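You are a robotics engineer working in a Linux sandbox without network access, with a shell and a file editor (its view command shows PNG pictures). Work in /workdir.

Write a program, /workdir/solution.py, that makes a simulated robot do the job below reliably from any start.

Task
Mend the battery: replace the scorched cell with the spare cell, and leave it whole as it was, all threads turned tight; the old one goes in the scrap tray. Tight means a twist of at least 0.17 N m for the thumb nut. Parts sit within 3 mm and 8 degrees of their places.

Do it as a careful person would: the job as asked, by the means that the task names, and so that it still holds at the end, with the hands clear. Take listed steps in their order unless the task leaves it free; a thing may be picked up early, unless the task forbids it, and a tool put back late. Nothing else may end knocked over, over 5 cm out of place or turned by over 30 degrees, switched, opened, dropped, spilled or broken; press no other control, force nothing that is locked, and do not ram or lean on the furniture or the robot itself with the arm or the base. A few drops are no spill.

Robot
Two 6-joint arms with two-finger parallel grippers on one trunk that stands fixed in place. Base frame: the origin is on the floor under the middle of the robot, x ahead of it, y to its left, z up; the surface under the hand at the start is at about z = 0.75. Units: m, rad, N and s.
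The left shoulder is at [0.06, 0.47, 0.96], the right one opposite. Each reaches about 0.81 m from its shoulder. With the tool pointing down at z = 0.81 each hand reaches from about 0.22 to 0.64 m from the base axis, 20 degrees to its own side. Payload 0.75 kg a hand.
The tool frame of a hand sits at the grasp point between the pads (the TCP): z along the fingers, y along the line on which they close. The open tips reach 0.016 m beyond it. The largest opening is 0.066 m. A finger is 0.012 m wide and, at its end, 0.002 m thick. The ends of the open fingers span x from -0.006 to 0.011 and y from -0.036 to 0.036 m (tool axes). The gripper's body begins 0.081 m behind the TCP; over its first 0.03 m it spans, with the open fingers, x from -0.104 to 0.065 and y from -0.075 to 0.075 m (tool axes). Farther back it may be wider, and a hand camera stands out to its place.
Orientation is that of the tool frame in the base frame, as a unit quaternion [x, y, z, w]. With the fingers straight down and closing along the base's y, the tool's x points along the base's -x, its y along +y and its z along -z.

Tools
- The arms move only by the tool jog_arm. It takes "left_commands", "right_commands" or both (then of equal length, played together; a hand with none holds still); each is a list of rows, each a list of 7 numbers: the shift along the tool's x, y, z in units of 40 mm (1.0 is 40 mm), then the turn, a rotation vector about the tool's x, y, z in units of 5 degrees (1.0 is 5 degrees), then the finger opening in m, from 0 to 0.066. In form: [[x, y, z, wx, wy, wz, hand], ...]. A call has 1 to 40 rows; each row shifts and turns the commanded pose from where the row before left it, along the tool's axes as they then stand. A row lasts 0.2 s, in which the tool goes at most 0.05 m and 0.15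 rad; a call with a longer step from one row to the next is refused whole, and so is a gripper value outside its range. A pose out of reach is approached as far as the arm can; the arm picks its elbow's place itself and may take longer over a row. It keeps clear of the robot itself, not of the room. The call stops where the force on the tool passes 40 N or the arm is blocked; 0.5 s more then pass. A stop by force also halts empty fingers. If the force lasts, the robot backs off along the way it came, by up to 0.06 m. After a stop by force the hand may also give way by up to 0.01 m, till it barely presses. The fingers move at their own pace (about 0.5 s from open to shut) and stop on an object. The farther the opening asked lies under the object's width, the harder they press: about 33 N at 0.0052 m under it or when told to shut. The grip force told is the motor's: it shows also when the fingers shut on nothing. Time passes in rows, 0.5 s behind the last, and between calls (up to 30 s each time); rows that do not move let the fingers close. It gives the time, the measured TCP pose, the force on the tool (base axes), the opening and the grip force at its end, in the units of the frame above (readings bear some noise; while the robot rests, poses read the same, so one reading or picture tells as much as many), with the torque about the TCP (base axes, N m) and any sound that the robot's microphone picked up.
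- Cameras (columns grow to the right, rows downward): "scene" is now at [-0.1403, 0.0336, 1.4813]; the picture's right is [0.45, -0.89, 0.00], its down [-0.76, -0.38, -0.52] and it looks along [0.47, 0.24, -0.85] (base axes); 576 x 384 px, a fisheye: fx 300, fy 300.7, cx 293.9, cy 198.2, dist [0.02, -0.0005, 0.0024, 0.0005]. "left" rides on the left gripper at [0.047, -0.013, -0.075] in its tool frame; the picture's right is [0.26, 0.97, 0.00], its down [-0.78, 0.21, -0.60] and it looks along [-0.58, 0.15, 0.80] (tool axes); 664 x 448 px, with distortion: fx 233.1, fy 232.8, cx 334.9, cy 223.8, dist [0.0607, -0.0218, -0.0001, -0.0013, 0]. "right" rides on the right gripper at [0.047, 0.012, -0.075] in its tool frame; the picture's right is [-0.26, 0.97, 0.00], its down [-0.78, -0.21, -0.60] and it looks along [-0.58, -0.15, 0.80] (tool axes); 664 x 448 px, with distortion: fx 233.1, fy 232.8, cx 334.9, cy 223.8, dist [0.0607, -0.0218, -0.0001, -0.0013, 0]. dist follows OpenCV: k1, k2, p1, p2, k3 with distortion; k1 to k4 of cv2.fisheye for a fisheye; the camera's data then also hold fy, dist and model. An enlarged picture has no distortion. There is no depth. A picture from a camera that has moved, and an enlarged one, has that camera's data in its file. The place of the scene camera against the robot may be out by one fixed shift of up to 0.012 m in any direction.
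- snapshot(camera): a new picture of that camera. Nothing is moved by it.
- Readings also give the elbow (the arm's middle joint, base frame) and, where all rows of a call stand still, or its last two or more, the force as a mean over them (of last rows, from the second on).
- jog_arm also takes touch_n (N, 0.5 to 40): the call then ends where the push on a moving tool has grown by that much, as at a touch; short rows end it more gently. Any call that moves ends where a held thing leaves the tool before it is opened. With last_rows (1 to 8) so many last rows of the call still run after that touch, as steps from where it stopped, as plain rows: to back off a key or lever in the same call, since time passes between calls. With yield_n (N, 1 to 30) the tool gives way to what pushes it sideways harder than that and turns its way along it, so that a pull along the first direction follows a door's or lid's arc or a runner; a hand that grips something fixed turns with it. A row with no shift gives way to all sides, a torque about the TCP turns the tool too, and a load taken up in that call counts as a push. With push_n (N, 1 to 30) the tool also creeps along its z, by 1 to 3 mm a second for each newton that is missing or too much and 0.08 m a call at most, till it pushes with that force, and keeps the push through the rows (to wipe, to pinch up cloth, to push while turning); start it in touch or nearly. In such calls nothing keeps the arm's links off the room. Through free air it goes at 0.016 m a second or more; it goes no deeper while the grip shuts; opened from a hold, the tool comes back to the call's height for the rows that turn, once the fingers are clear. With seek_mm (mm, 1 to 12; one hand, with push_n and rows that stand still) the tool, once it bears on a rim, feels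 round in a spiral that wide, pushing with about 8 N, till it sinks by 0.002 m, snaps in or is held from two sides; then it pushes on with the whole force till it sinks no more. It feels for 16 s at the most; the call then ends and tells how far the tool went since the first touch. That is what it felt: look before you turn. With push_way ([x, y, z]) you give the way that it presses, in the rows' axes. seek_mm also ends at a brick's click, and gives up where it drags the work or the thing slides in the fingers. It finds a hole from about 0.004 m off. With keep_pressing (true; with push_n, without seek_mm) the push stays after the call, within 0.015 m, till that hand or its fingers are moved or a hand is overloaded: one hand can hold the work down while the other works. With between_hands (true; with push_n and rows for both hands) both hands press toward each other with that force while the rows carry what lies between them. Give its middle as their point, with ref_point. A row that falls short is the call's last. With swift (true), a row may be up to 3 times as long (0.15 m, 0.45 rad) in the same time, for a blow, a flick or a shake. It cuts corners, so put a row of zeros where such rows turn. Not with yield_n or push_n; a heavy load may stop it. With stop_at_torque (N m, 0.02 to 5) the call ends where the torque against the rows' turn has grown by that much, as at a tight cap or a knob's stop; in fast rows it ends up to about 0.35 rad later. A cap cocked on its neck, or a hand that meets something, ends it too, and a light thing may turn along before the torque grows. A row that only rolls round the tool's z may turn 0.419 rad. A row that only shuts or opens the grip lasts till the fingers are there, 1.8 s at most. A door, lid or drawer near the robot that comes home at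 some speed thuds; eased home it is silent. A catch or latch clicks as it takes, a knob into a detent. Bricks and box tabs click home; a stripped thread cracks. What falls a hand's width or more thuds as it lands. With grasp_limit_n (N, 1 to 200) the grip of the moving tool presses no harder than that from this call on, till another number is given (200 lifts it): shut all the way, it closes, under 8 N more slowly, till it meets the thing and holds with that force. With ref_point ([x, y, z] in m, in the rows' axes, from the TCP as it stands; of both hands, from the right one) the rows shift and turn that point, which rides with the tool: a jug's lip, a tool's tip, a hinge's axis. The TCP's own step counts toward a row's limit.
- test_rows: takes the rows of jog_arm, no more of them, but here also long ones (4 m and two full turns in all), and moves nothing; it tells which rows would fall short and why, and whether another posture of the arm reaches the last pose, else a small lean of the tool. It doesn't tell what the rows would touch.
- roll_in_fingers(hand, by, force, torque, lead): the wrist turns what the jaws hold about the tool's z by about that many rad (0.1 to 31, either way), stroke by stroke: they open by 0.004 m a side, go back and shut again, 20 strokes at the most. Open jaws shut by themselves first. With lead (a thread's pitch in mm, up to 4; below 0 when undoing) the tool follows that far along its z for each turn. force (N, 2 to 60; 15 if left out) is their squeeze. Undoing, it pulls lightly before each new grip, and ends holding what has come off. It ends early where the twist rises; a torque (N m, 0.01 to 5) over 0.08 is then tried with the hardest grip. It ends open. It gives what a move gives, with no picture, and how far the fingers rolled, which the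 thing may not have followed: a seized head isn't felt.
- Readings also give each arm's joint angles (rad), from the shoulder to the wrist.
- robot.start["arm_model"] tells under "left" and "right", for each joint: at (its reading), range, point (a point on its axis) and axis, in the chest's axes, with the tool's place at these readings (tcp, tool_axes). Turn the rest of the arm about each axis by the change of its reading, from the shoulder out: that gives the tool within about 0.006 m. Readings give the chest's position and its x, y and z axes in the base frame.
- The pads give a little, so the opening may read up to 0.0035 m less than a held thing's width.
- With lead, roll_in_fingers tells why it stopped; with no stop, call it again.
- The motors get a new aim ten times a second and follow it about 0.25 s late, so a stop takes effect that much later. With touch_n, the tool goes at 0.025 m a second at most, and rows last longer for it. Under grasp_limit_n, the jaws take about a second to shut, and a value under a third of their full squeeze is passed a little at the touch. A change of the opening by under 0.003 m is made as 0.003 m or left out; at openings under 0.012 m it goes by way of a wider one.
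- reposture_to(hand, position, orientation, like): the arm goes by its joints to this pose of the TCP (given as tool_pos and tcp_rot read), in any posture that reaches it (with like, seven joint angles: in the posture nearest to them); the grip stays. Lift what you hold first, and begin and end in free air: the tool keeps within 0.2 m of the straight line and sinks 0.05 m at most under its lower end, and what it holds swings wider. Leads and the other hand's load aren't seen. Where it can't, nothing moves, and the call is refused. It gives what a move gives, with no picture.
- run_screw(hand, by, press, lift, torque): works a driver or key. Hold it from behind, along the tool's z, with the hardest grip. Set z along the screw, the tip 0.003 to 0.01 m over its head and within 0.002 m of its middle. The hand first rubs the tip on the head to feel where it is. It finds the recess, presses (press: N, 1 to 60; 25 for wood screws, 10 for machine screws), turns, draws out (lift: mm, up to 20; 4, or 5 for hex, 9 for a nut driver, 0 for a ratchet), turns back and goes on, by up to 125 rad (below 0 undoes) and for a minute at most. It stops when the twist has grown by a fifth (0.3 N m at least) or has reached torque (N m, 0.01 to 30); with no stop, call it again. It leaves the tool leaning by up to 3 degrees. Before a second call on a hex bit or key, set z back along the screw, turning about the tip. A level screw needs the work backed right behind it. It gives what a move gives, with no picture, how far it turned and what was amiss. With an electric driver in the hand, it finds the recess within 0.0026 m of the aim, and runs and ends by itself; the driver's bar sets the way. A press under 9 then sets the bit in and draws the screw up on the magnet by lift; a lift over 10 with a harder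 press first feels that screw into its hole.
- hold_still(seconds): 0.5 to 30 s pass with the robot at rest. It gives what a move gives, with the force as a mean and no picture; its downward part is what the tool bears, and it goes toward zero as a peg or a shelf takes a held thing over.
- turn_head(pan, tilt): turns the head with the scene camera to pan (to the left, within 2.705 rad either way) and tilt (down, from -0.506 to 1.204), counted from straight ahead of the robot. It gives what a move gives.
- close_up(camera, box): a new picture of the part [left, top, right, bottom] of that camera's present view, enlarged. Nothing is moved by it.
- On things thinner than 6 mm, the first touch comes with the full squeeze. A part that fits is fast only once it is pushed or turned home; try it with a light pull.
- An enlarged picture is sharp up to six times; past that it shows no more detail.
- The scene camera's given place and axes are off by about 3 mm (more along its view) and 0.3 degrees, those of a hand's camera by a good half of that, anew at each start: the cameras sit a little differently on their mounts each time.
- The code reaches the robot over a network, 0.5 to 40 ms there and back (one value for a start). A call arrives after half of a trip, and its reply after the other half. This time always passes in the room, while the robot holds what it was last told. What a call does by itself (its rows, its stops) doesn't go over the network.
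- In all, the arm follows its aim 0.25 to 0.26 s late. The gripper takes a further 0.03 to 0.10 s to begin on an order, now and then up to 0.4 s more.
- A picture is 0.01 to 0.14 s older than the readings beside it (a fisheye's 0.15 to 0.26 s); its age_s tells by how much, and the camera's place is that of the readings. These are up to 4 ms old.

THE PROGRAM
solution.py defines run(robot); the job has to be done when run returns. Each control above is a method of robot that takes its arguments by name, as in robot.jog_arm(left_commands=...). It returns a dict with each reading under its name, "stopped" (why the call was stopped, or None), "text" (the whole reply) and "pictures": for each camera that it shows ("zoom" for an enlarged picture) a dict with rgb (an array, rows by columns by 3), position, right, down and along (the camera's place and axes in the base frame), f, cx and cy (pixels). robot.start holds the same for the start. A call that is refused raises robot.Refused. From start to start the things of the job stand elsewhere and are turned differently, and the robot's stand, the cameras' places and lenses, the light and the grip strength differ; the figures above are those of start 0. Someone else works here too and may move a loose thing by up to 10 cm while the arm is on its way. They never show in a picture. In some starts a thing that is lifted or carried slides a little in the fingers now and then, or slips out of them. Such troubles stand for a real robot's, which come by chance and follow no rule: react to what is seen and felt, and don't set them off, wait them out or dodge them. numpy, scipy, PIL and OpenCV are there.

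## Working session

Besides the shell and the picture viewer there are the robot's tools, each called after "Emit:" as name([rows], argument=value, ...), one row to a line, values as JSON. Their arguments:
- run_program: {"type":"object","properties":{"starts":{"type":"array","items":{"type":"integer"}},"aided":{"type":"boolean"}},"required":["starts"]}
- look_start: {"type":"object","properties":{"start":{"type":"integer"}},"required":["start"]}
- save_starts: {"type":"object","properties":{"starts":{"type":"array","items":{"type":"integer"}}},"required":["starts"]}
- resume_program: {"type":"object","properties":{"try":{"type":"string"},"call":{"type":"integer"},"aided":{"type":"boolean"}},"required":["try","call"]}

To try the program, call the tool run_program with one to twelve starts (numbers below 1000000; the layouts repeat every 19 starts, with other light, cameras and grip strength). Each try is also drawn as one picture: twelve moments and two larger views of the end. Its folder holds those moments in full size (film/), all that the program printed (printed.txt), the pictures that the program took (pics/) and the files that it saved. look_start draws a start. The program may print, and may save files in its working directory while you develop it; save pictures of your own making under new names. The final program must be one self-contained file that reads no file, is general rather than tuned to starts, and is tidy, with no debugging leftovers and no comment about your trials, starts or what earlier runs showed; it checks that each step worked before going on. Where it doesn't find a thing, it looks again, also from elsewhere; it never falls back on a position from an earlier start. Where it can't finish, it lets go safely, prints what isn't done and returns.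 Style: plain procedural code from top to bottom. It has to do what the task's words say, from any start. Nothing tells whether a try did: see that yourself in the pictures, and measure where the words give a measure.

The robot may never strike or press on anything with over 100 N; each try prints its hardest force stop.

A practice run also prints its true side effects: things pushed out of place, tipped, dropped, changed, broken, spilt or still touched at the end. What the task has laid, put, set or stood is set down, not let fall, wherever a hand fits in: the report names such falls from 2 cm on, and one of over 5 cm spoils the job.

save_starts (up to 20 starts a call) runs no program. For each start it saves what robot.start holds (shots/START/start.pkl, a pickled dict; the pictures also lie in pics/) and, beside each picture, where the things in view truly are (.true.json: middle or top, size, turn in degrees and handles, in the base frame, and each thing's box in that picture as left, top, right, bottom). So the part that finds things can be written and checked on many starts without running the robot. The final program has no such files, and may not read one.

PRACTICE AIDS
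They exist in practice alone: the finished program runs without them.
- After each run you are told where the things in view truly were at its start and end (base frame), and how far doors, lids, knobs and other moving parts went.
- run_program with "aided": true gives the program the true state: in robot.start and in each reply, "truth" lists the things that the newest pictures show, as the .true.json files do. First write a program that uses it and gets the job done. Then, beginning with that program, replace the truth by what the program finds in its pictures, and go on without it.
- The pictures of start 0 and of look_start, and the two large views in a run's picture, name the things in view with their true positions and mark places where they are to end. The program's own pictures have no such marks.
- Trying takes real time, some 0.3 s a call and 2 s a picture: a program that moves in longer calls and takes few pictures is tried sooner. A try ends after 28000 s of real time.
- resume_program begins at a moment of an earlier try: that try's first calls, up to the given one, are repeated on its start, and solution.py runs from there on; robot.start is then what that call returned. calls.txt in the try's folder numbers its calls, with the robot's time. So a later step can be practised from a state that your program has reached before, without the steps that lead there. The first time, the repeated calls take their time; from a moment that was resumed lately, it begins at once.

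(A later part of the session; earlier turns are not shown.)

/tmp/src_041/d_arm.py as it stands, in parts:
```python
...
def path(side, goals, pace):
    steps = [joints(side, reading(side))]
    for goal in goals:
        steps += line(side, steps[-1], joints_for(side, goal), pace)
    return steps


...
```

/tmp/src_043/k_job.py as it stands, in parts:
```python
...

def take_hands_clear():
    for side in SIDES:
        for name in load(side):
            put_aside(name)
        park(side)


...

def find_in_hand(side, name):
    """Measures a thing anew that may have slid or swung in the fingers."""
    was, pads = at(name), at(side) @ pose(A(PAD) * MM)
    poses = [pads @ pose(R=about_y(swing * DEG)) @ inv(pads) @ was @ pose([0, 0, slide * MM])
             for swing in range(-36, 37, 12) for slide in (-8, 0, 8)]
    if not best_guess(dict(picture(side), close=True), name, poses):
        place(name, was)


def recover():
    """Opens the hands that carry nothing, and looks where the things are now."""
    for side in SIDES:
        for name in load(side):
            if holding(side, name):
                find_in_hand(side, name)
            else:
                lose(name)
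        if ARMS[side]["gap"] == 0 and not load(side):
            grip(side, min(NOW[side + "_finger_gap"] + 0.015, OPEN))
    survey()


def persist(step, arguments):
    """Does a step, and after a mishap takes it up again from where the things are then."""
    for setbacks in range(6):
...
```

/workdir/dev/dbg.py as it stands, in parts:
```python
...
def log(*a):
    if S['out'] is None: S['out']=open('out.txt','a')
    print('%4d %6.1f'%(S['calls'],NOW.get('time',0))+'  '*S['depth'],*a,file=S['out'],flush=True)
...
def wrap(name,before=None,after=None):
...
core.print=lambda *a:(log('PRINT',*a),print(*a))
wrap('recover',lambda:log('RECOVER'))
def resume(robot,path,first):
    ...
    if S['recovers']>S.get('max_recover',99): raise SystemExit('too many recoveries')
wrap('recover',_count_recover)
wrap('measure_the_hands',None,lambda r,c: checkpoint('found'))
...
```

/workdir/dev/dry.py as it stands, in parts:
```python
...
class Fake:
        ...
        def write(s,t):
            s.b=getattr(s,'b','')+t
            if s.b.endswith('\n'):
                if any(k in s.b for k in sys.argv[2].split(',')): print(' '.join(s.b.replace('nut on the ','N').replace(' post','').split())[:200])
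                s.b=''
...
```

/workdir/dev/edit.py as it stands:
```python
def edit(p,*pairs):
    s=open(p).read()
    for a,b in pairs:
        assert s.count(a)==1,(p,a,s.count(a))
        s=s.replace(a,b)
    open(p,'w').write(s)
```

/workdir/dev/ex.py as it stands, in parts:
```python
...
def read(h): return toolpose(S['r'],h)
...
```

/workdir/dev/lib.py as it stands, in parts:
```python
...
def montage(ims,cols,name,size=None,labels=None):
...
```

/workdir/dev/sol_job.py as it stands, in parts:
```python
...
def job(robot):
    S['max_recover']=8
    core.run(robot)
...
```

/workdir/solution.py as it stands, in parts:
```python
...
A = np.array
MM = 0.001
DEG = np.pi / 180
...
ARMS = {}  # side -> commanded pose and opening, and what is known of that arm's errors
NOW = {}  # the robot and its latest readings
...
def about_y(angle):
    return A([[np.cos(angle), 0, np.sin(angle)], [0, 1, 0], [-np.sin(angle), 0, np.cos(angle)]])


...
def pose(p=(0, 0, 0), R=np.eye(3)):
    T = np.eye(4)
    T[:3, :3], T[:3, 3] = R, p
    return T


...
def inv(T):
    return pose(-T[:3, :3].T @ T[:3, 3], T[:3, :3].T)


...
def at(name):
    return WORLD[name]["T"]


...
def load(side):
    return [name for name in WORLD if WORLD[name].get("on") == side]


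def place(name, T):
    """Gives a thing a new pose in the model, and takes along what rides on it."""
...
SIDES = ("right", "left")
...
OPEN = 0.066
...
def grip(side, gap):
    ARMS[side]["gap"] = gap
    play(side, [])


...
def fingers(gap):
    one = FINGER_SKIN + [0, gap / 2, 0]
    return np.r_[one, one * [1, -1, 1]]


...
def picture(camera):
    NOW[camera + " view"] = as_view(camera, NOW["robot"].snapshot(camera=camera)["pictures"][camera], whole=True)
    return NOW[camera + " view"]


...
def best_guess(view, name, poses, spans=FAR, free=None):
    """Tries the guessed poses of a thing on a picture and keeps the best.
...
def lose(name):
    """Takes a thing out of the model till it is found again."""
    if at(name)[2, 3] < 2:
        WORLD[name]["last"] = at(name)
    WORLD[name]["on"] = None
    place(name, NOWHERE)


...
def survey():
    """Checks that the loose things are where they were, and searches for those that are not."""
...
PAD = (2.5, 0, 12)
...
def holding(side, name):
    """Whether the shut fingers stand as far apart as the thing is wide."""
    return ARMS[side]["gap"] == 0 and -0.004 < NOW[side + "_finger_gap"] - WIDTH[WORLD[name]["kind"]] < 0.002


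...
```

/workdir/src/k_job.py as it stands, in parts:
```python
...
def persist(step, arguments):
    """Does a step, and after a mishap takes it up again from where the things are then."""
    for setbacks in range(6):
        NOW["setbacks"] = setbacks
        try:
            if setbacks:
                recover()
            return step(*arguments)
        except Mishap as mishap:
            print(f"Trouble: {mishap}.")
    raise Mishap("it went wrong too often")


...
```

View /workdir/pics/m.png

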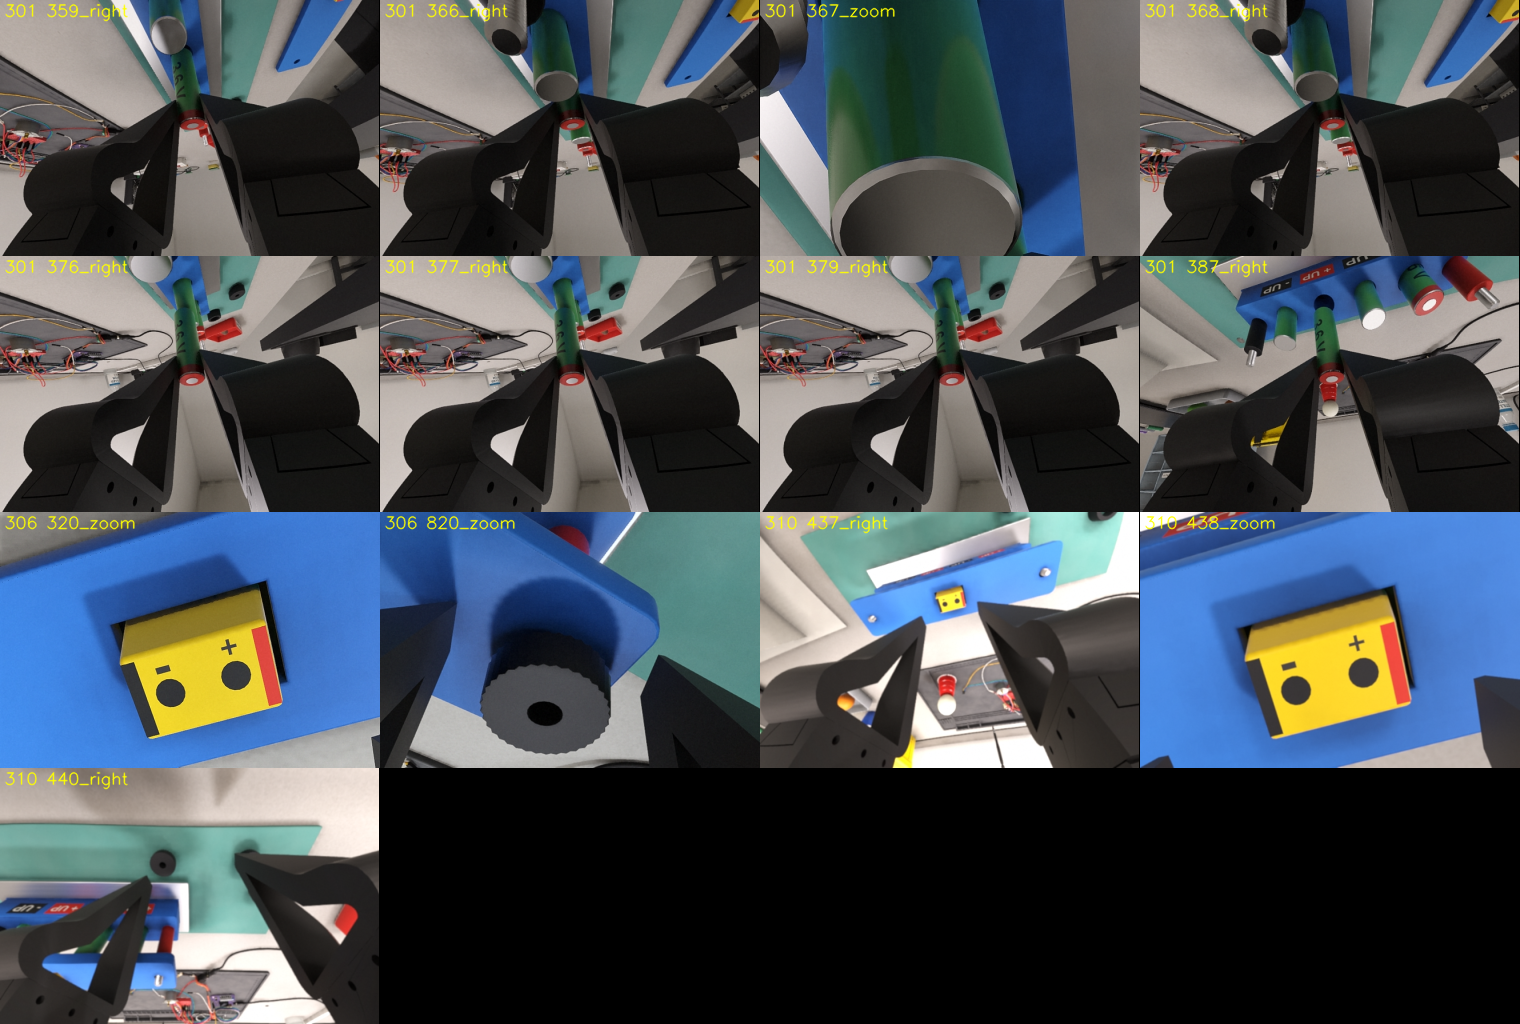

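```bash
cd /workdir && ls -t dev/sol_*.py | head -5; ls -d runs/03[4-9]* runs/04[01]* | tr '\n' ' '; echo; for d in runs/03[4-9]* runs/041*; do if grep -q "Gave up" $d/printed.txt; then echo "$d: $(grep -h 'Trouble\|Gave' $d/printed.txt | cut -c1-90 | sed 's/Trouble: //;s/the //g' | uniq -c | tr -s ' ' | tr '\n' '|' | cut -c1-420)"; fi; done
```

```text
dev/sol_move.py
dev/sol_nut.py
dev/sol_trouble.py
dev/sol_break.py
dev/sol_find.py
runs/034_start203 runs/034_start205 runs/034_start206 runs/034_start211 runs/034_start29 runs/034_start36 runs/034_start40 runs/034_start43 runs/034_start46 runs/034_start74 runs/035_start206 runs/035_start211 runs/035_start212 runs/035_start213 runs/035_start214 runs/035_start215 runs/035_start216 runs/035_start217 runs/035_start218 runs/035_start219 runs/035_start220 runs/035_start221 runs/036_start222 runs/036_start223 runs/036_start224 runs/036_start225 runs/036_start226 runs/036_start227 runs/036_start228 runs/036_start229 runs/037_start230 runs/037_start231 runs/037_start232 runs/037_start233 runs/037_start234 runs/037_start235 runs/037_start236 runs/037_start237 runs/037_start238 runs/037_start245 runs/037_start246 runs/037_start264 runs/038_start238 runs/039_start238 runs/040_start112 runs/040_start113 runs/040_start116 runs/040_start119 runs/040_start121 runs/040_start123 runs/040_start124 runs/040_start131 runs/040_start132 runs/040_start135 runs/040_start138 runs/040_start143 
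runs/037_start245:  1 nut on red post is not where it was thought to be.| 5 no hand has room to turn nut on red post.| 1 Gave up, as it went wrong too often. Not done: put on and tighten nut on red post.|grep: runs/041*/printed.txt: No such file or directory
```

```bash
cd /workdir && cat dev/sol_trouble.py; grep -l "EMUL\|emul\|SLIP" runs/*/log.txt 2>/dev/null | tr '\n' ' '; for d in runs/0*; do if grep -q "Gave up\|too many" $d/printed.txt 2>/dev/null; then n=${d#runs/}; n=${n%%_*}; if [ $((10#$n)) -ge 25 ]; then echo "$d: $(grep -h 'Trouble\|Gave' $d/printed.txt | cut -c1-90 | sed 's/Trouble: //;s/the //g' | uniq -c | tr -s ' ' | tr '\n' '|' | cut -c1-360)"; fi; fi; done
```

```text
import sys; sys.path.insert(0,'/workdir/dev')
from dbg import *
import json
N=int(os.getcwd().split('start')[-1].split('_')[0]); RUN=int(os.getcwd().split('/')[-1][:3]); rng=np.random.default_rng(N+1000*RUN)
MODE=json.load(open('/workdir/dev/modes.json'))[str(N)]
D=dict(arm=None,dropped=set(),step=0)
_play,_lift,_persist=core.play,core.lift,core.persist
def lift(way,name):
    kind=WORLD[name]['kind']; D['arm']=None
    if kind in MODE['kinds'] and D['step'] not in D['dropped']:
        in_pack=np.linalg.norm((at(name)-at('holder'))[:2,3])<0.1 and at(name)[2,3]>0.793 
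        if rng.random()<MODE.get('p',1): D['arm']=('lift' if in_pack and rng.random()<0.6 else 'carry',name)
    D['in_lift']=True
    try: return _lift(way,name)
    finally: D['in_lift']=False
def play(side,rows,**k):
    a=D['arm']
    if a and a[1] in load(side) and len(rows)>=4 and (a[0]=='lift')==bool(D.get('in_lift')):
        n=len(rows)-int(rng.random()<0.5) if a[0]=='lift' else int(rng.integers(1,len(rows)+1))
        _play(side,rows[:n],**k); log('DROP',a,n,'of',len(rows),desc(at(a[1])))
        D['arm']=None; D['dropped'].add(D['step'])
        ARMS[side]['gap']=WIDTH[WORLD[a[1]]['kind']]+0.008; _play(side,[]); ARMS[side]['gap']=0; _play(side,[np.zeros(6)]*3)
        ARMS[side]['aim']=reading(side); NOW['stopped']='dropped'
        raise Mishap('dropped')
    return _play(side,rows,**k)
def persist(step,args):
    D['step']+=1; return _persist(step,args)
core.play,core.lift,core.persist=play,lift,persist
def on_and_off(nut):
    side=core.bring(nut,lambda:[('holder',core.on_its_stud(nut,THREAD),0)])
    core.lift((side,core.turning_room(nut,at(nut))[1]),nut); core.put_aside(nut)
def again(nut):
    if WORLD[nut]['on']=='holder' or D['step'] in D['dropped']: core.take_off(nut)
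    else: on_and_off(nut)
def job(robot):
    S['max_recover']=14
    if MODE.get('loop'):
        nut=list(NUTS)[MODE['loop']-1]
        core.STEPS[:]=[core.STEPS[0],('off',core.take_off,[nut])]+[('again',again,[nut])]*7
    core.run(robot)
def run(robot): guarded(job,robot)
runs/026_start38:  1 Gave up, as spare cell was not found. Not done: find a place for lid; take off the|
runs/026_start41:  1 nut on red post does not go down into its place.| 1 left arm was stopped on its way: stopped in row 6 (left hand): force on t| 1 Gave up, as holder was not found. Not done: put on and tighten nut on red post| 1 left arm was stopped on its way: stopped in row 18 (left hand): force on |
runs/026_start44:  6 spare cell is not where it was thought to be.| 1 Gave up, as it went wrong too often. Not done: put in spare cell; put lid on; put | 4 spare cell is not where it was thought to be.|
runs/027_start48:  1 nut on black post has been moved.| 6 nut on black post is not where it was thought to be.| 1 Gave up, as it went wrong too often. Not done: put on and tighten nut on black pos|
runs/027_start65:  1 board slipped out.| 2 scorched cell is not where it was thought to be.| 1 holder has been moved.| 3 scorched cell is not where it was thought to be.| 1 Gave up, as it went wrong too often. Not done: lay scorched cell in tray; put in t|
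runs/027_start74:  1 right arm was stopped on its way: stopped in row 14 (right hand): force o| 1 right arm was stopped on its way: stopped in row 8 (right hand): force on| 1 right arm was stopped on its way: stopped in row 7 (right hand): force on| 1 Gave up, as holder was not found. Not done: take off nut on red post; take off| 1 right arm was stopped on its way: stopped in
runs/032_start103:  2 right arm was stopped on its way: dropped.| 1 scorched cell is not where it was thought to be.| 2 left arm fell short.| 1 left arm was stopped on its way: dropped.| 1 Gave up, as spare cell was not found. Not done: put in spare cell; put lid on;|
runs/032_start106:  1 board slipped out.| 1 right arm was stopped on its way: dropped.| 1 Gave up, as scorched cell was not found. Not done: lay scorched cell in tray; |
runs/032_start109:  1 board slipped out.| 1 right arm was stopped on its way: dropped.| 1 scorched cell is not where it was thought to be.| 1 right arm was stopped on its way: dropped.| 1 Gave up, as no hand has a way to move spare cell. Not done: put in spare cell; put|
runs/032_start76:  1 nut on red post slipped out.| 1 nut on red post is not where it was thought to be.| 1 right arm was stopped on its way: dropped.| 1 left arm was stopped on its way: dropped.| 1 nut on red post is not where it was thought to be.| 2 left arm was stopped on its way: dropped.| 1 right arm was stopped on its way: dropped.| 1 Gave up, as no hand has a way to mo
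runs/032_start77:  1 nut on black post slipped out.| 4 right arm was stopped on its way: dropped.| 1 Gave up, as nut on black post was not found. Not done: again; again; again; again.|
runs/032_start79:  1 nut on red post slipped out.| 1 Gave up, as no hand has a way to move nut on red post. Not done: again; again; aga|
runs/032_start80:  1 nut on black post slipped out.| 1 right arm was stopped on its way: dropped.| 1 Gave up, as no hand has a way to move nut on black post. Not done: again; again; a|
runs/032_start87:  2 right arm was stopped on its way: dropped.| 1 Gave up, as nut on red post was not found. Not done: again; again; again; again; a|
runs/032_start95:  2 board slipped out.| 1 scorched cell slipped out.| 1 right arm was stopped on its way: dropped.| 1 Gave up, as no hand has a way to move spare cell. Not done: put in spare cell; put|
runs/032_start96:  1 board slipped out.| 1 scorched cell slipped out.| 1 right arm was stopped on its way: dropped.| 1 Gave up, as spare cell was not found. Not done: put in spare cell; put lid on;|
runs/032_start98:  1 right arm was stopped on its way: dropped.| 1 scorched cell slipped out.| 1 right arm was stopped on its way: dropped.| 1 Gave up, as spare cell was not found. Not done: put in spare cell; put lid on;|
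runs/033_start206:  2 nut on red post did not take thread.| 1 right arm fell short.| 1 nut on red post is not where it was thought to be.| 1 right arm fell short.| 1 Gave up, as nut on red post was not found. Not done: put on and tighten nut on|
runs/033_start211:  1 nut on red post is not where it was thought to be.| 1 nut on red post did not take thread.| 1 nut on red post is not where it was thought to be.| 3 nut on red post did not take thread.| 1 Gave up, as it went wrong too often. Not done: put on and tighten nut on red post.|
runs/037_start245:  1 nut on red post is not where it was thought to be.| 5 no hand has room to turn nut on red post.| 1 Gave up, as it went wrong too often. Not done: put on and tighten nut on red post.|
runs/040_start113:  1 Gave up, as mat was not found. Not done: find a place for lid; take off nut on|
runs/040_start119:  1 nut on black post is not where it was thought to be.| 1 board is not where it was thought to be.| 5 no hand has a way to move board.| 1 Gave up, as it went wrong too often. Not done: take off lid; find scorched cell; l| 3 no hand has a way to move board.|
```

```bash
cd /workdir && python - <<'E'
import sys,glob,cv2; sys.path.insert(0,'/workdir/dev'); import lib
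F=[sorted(glob.glob('runs/032_start%d/film/*.png'%n))[-1] for n in (95,96,98,103,109,106)]
I=[cv2.imread(f)[...,::-1] for f in F]; print(I[0].shape)
lib.montage(I,3,'/workdir/pics/m.png',size=(576,384),labels=[f.split('/')[1] for f in F])
E
for n in 95 96 98 103 109 106; do grep -h "DROP" runs/032_start$n/*log* | tail -1 | cut -c1-160; done
```

```text
(400, 640, 3)grep: runs/032_start95/*log*: No such file or directory
grep: runs/032_start96/*log*: No such file or directory
grep: runs/032_start98/*log*: No such file or directory
grep: runs/032_start103/*log*: No such file or directory
grep: runs/032_start109/*log*: No such file or directory
grep: runs/032_start106/*log*: No such file or directory
```

View /workdir/pics/m.png

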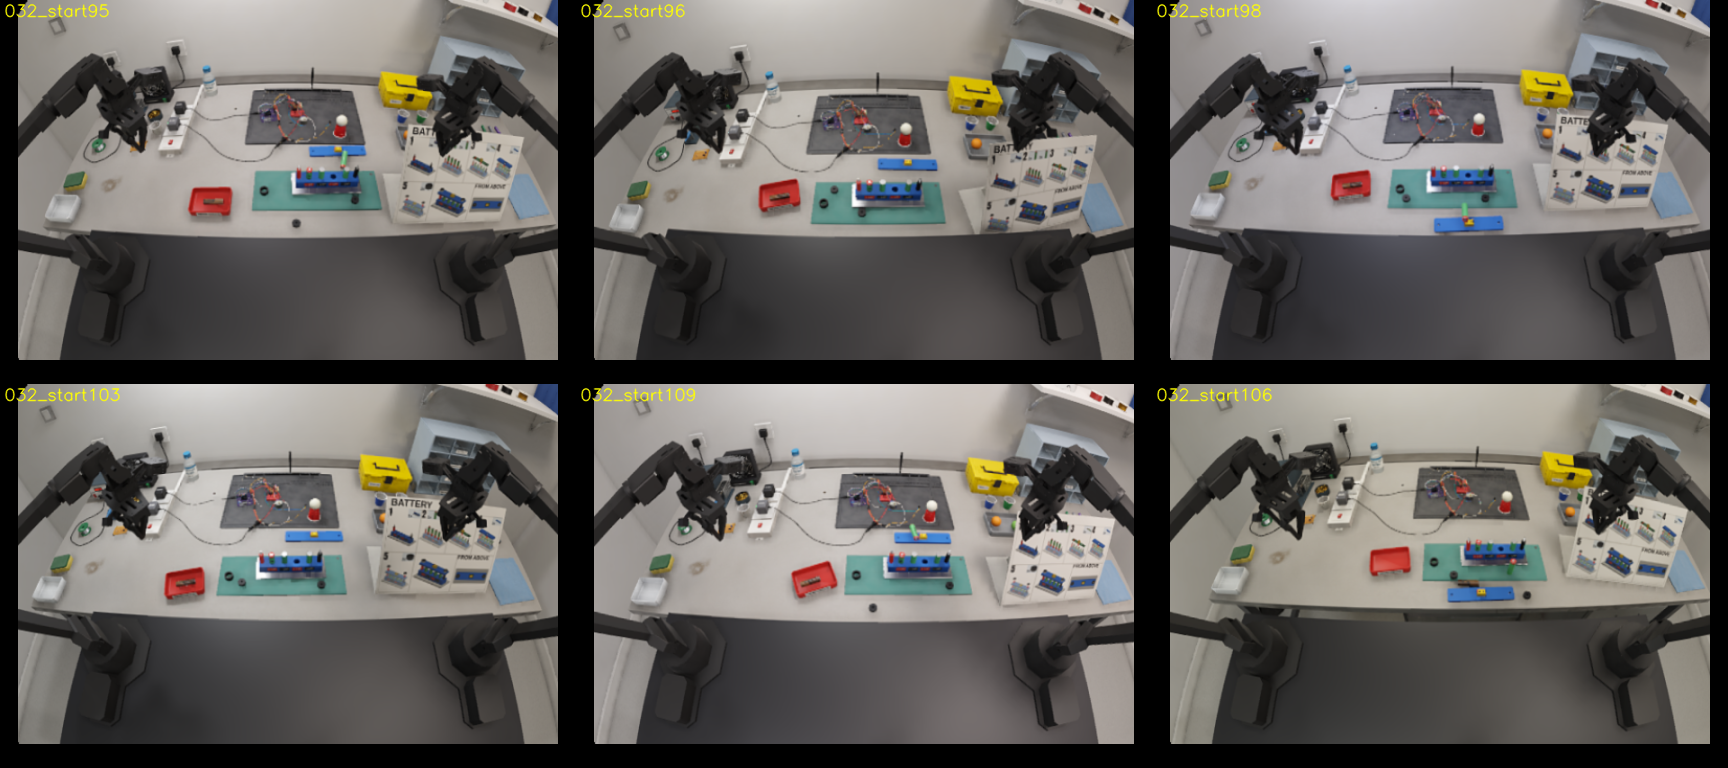

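```bash
cd /workdir && export OMP_NUM_THREADS=1 && python - <<'E'
exec(open('dev/edit.py').read())
s=open('src/k_job.py').read()
a=s.index('def find_in_hand'); b=s.index('def persist')
s=s[:a]+s[b:]
helper='''def find_in_hand(side, name):
    """Measures a thing anew that may have slid or swung in the fingers."""
    was, pads = at(name), at(side) @ pose(A(PAD) * MM)
    poses = [pads @ pose(R=about_y(swing * DEG)) @ inv(pads) @ was @ pose([0, 0, slide * MM])
             for swing in range(-36, 37, 12) for slide in (-8, 0, 8)]
    if not best_guess(dict(picture(side), close=True), name, poses):
        place(name, was)


def check_the_hands():
    """Finds out what the hands still carry, and opens those that carry nothing."""
    for side in SIDES:
        for name in load(side):
            if holding(side, name):
                find_in_hand(side, name)
            else:
                lose(name)
        if ARMS[side]["gap"] == 0 and not load(side):
            grip(side, min(NOW[side + "_finger_gap"] + 0.015, OPEN))


def take_hands_clear():
    check_the_hands()
'''
s=s.replace('def take_hands_clear():\n',helper)
s=s.replace('''                recover()
''','''                check_the_hands()
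                survey()
''')
open('src/k_job.py','w').write(s)
edit('dev/dbg.py',("wrap('recover',lambda:log('RECOVER'))","wrap('check_the_hands',lambda:log('RECOVER') if NOW['setbacks'] else 0)"),("wrap('recover',_count_recover)","wrap('check_the_hands',_count_recover)"))
E
tail -75 src/k_job.py; /tmp/dry1.sh 028_start74; cp dev/sol_job.py solution.py; sed -i "s/S\['max_recover'\]=8/S['max_recover']=14/" solution.py; cat dev/sum.py; cat /tmp/sq.sh
```

```text
        bring(nut, lambda: [("holder", on_its_stud(nut, THREAD), 0)])
        side, tilt = WORLD[nut]["way"]
    tighten(side, nut, tilt)


def find_in_hand(side, name):
    """Measures a thing anew that may have slid or swung in the fingers."""
    was, pads = at(name), at(side) @ pose(A(PAD) * MM)
    poses = [pads @ pose(R=about_y(swing * DEG)) @ inv(pads) @ was @ pose([0, 0, slide * MM])
             for swing in range(-36, 37, 12) for slide in (-8, 0, 8)]
    if not best_guess(dict(picture(side), close=True), name, poses):
        place(name, was)


def check_the_hands():
    """Finds out what the hands still carry, and opens those that carry nothing."""
    for side in SIDES:
        for name in load(side):
            if holding(side, name):
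                find_in_hand(side, name)
            else:
                lose(name)
        if ARMS[side]["gap"] == 0 and not load(side):
            grip(side, min(NOW[side + "_finger_gap"] + 0.015, OPEN))


def take_hands_clear():
    check_the_hands()
    for side in SIDES:
        for name in load(side):
            put_aside(name)
        park(side)


STEPS = [("find the things", survey, []),
         ("measure the hands", measure_the_hands, []),
         ("find a place for the lid", keep_room_for_the_lid, []),
         *[(f"take off the {nut}", take_off, [nut]) for nut in NUTS],
         ("take off the lid", take_off_the_lid, []),
         ("find the scorched cell", find_scorched, []),
         ("lay the scorched cell in the tray", scrap_the_old_cell, []),
         ("put in the spare cell", put_in, ["spare cell"]),
         ("put the lid on", put_in, ["board"]),
         *[(f"put on and tighten the {nut}", put_on, [nut]) for nut in reversed(NUTS)]]


def persist(step, arguments):
    """Does a step, and after a mishap takes it up again from where the things are then."""
    for setbacks in range(6):
        NOW["setbacks"] = setbacks
        try:
            if setbacks:
                check_the_hands()
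                survey()
            return step(*arguments)
        except Mishap as mishap:
            print(f"Trouble: {mishap}.")
    raise Mishap("it went wrong too often")


def run(robot):
    to_do = list(STEPS)
    try:
        begin(robot)
        find_the_mat()
        add_the_things()
        while to_do:
            persist(*to_do[0][1:])
            to_do.pop(0)
    except (Mishap, robot.Refused) as reason:
        print(f"Gave up, as {reason}. Not done: {'; '.join(step[0] for step in to_do)}.")
    try:
        persist(take_hands_clear, [])
    except (Mishap, robot.Refused) as reason:
        print(f"The hands are not clear, as {reason}.")
028_start74: scorched-right scorched-left spare-right time 903.4000000000555 calls 384 cpu 13.59378297 
import sys,glob,re,os
# one line a run: troubles, landings, time
for r in sorted(glob.glob('/workdir/runs/%s_*'%sys.argv[1]),key=lambda r:int(r.split('start')[-1].split('_')[0])):
    L=open(r+'/out.txt').read().split('\n'); n=int(r.split('start')[-1].split('_')[0])
    out=[]; cur=None
    for l in L:
        m=re.search(r'SET_DOWN (\w+) (.*) (holder|mat|tray)',l)
        if m: cur=[m.group(2).replace('nut on the ','N').replace(' post','').replace(' cell',''),m.group(3),0]; out.append(cur)
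        if cur and "'pace': 0.008, 'touching': True" in l and re.match(r'.{11}   move',l): cur[2]+=1
        if 'LIFT' in l or 'RELEASE' in l or 'TIGHTEN' in l: cur=None
    F=max((abs(float(x)) for l in L for m in re.findall(r' F \[([^\]]*)\]',l) for x in m.split()),default=0)
    print(n,'L%d'%(n%19),' '.join('%s>%s%s'%(a,b[0],'*%d'%c if c else '') for a,b,c in out if c or a=='spare'),'Fmax %.0f'%F)
#!/bin/bash
# sq.sh RUN PATTERN BEFORE AFTER
grep -m1 -B$3 -A$4 -- "$2" /workdir/runs/$1/out.txt | sed 's/ F \[/F[/; s/{.pace.: /p/; s/.touching.: True}/T/; s/  */ /g; s/| z-axis az [-0-9]* //; s/TRIED.*//; s/{.stop_at_torque.*//; s/{.touching.*//' | cut -c1-${5:-170}
```

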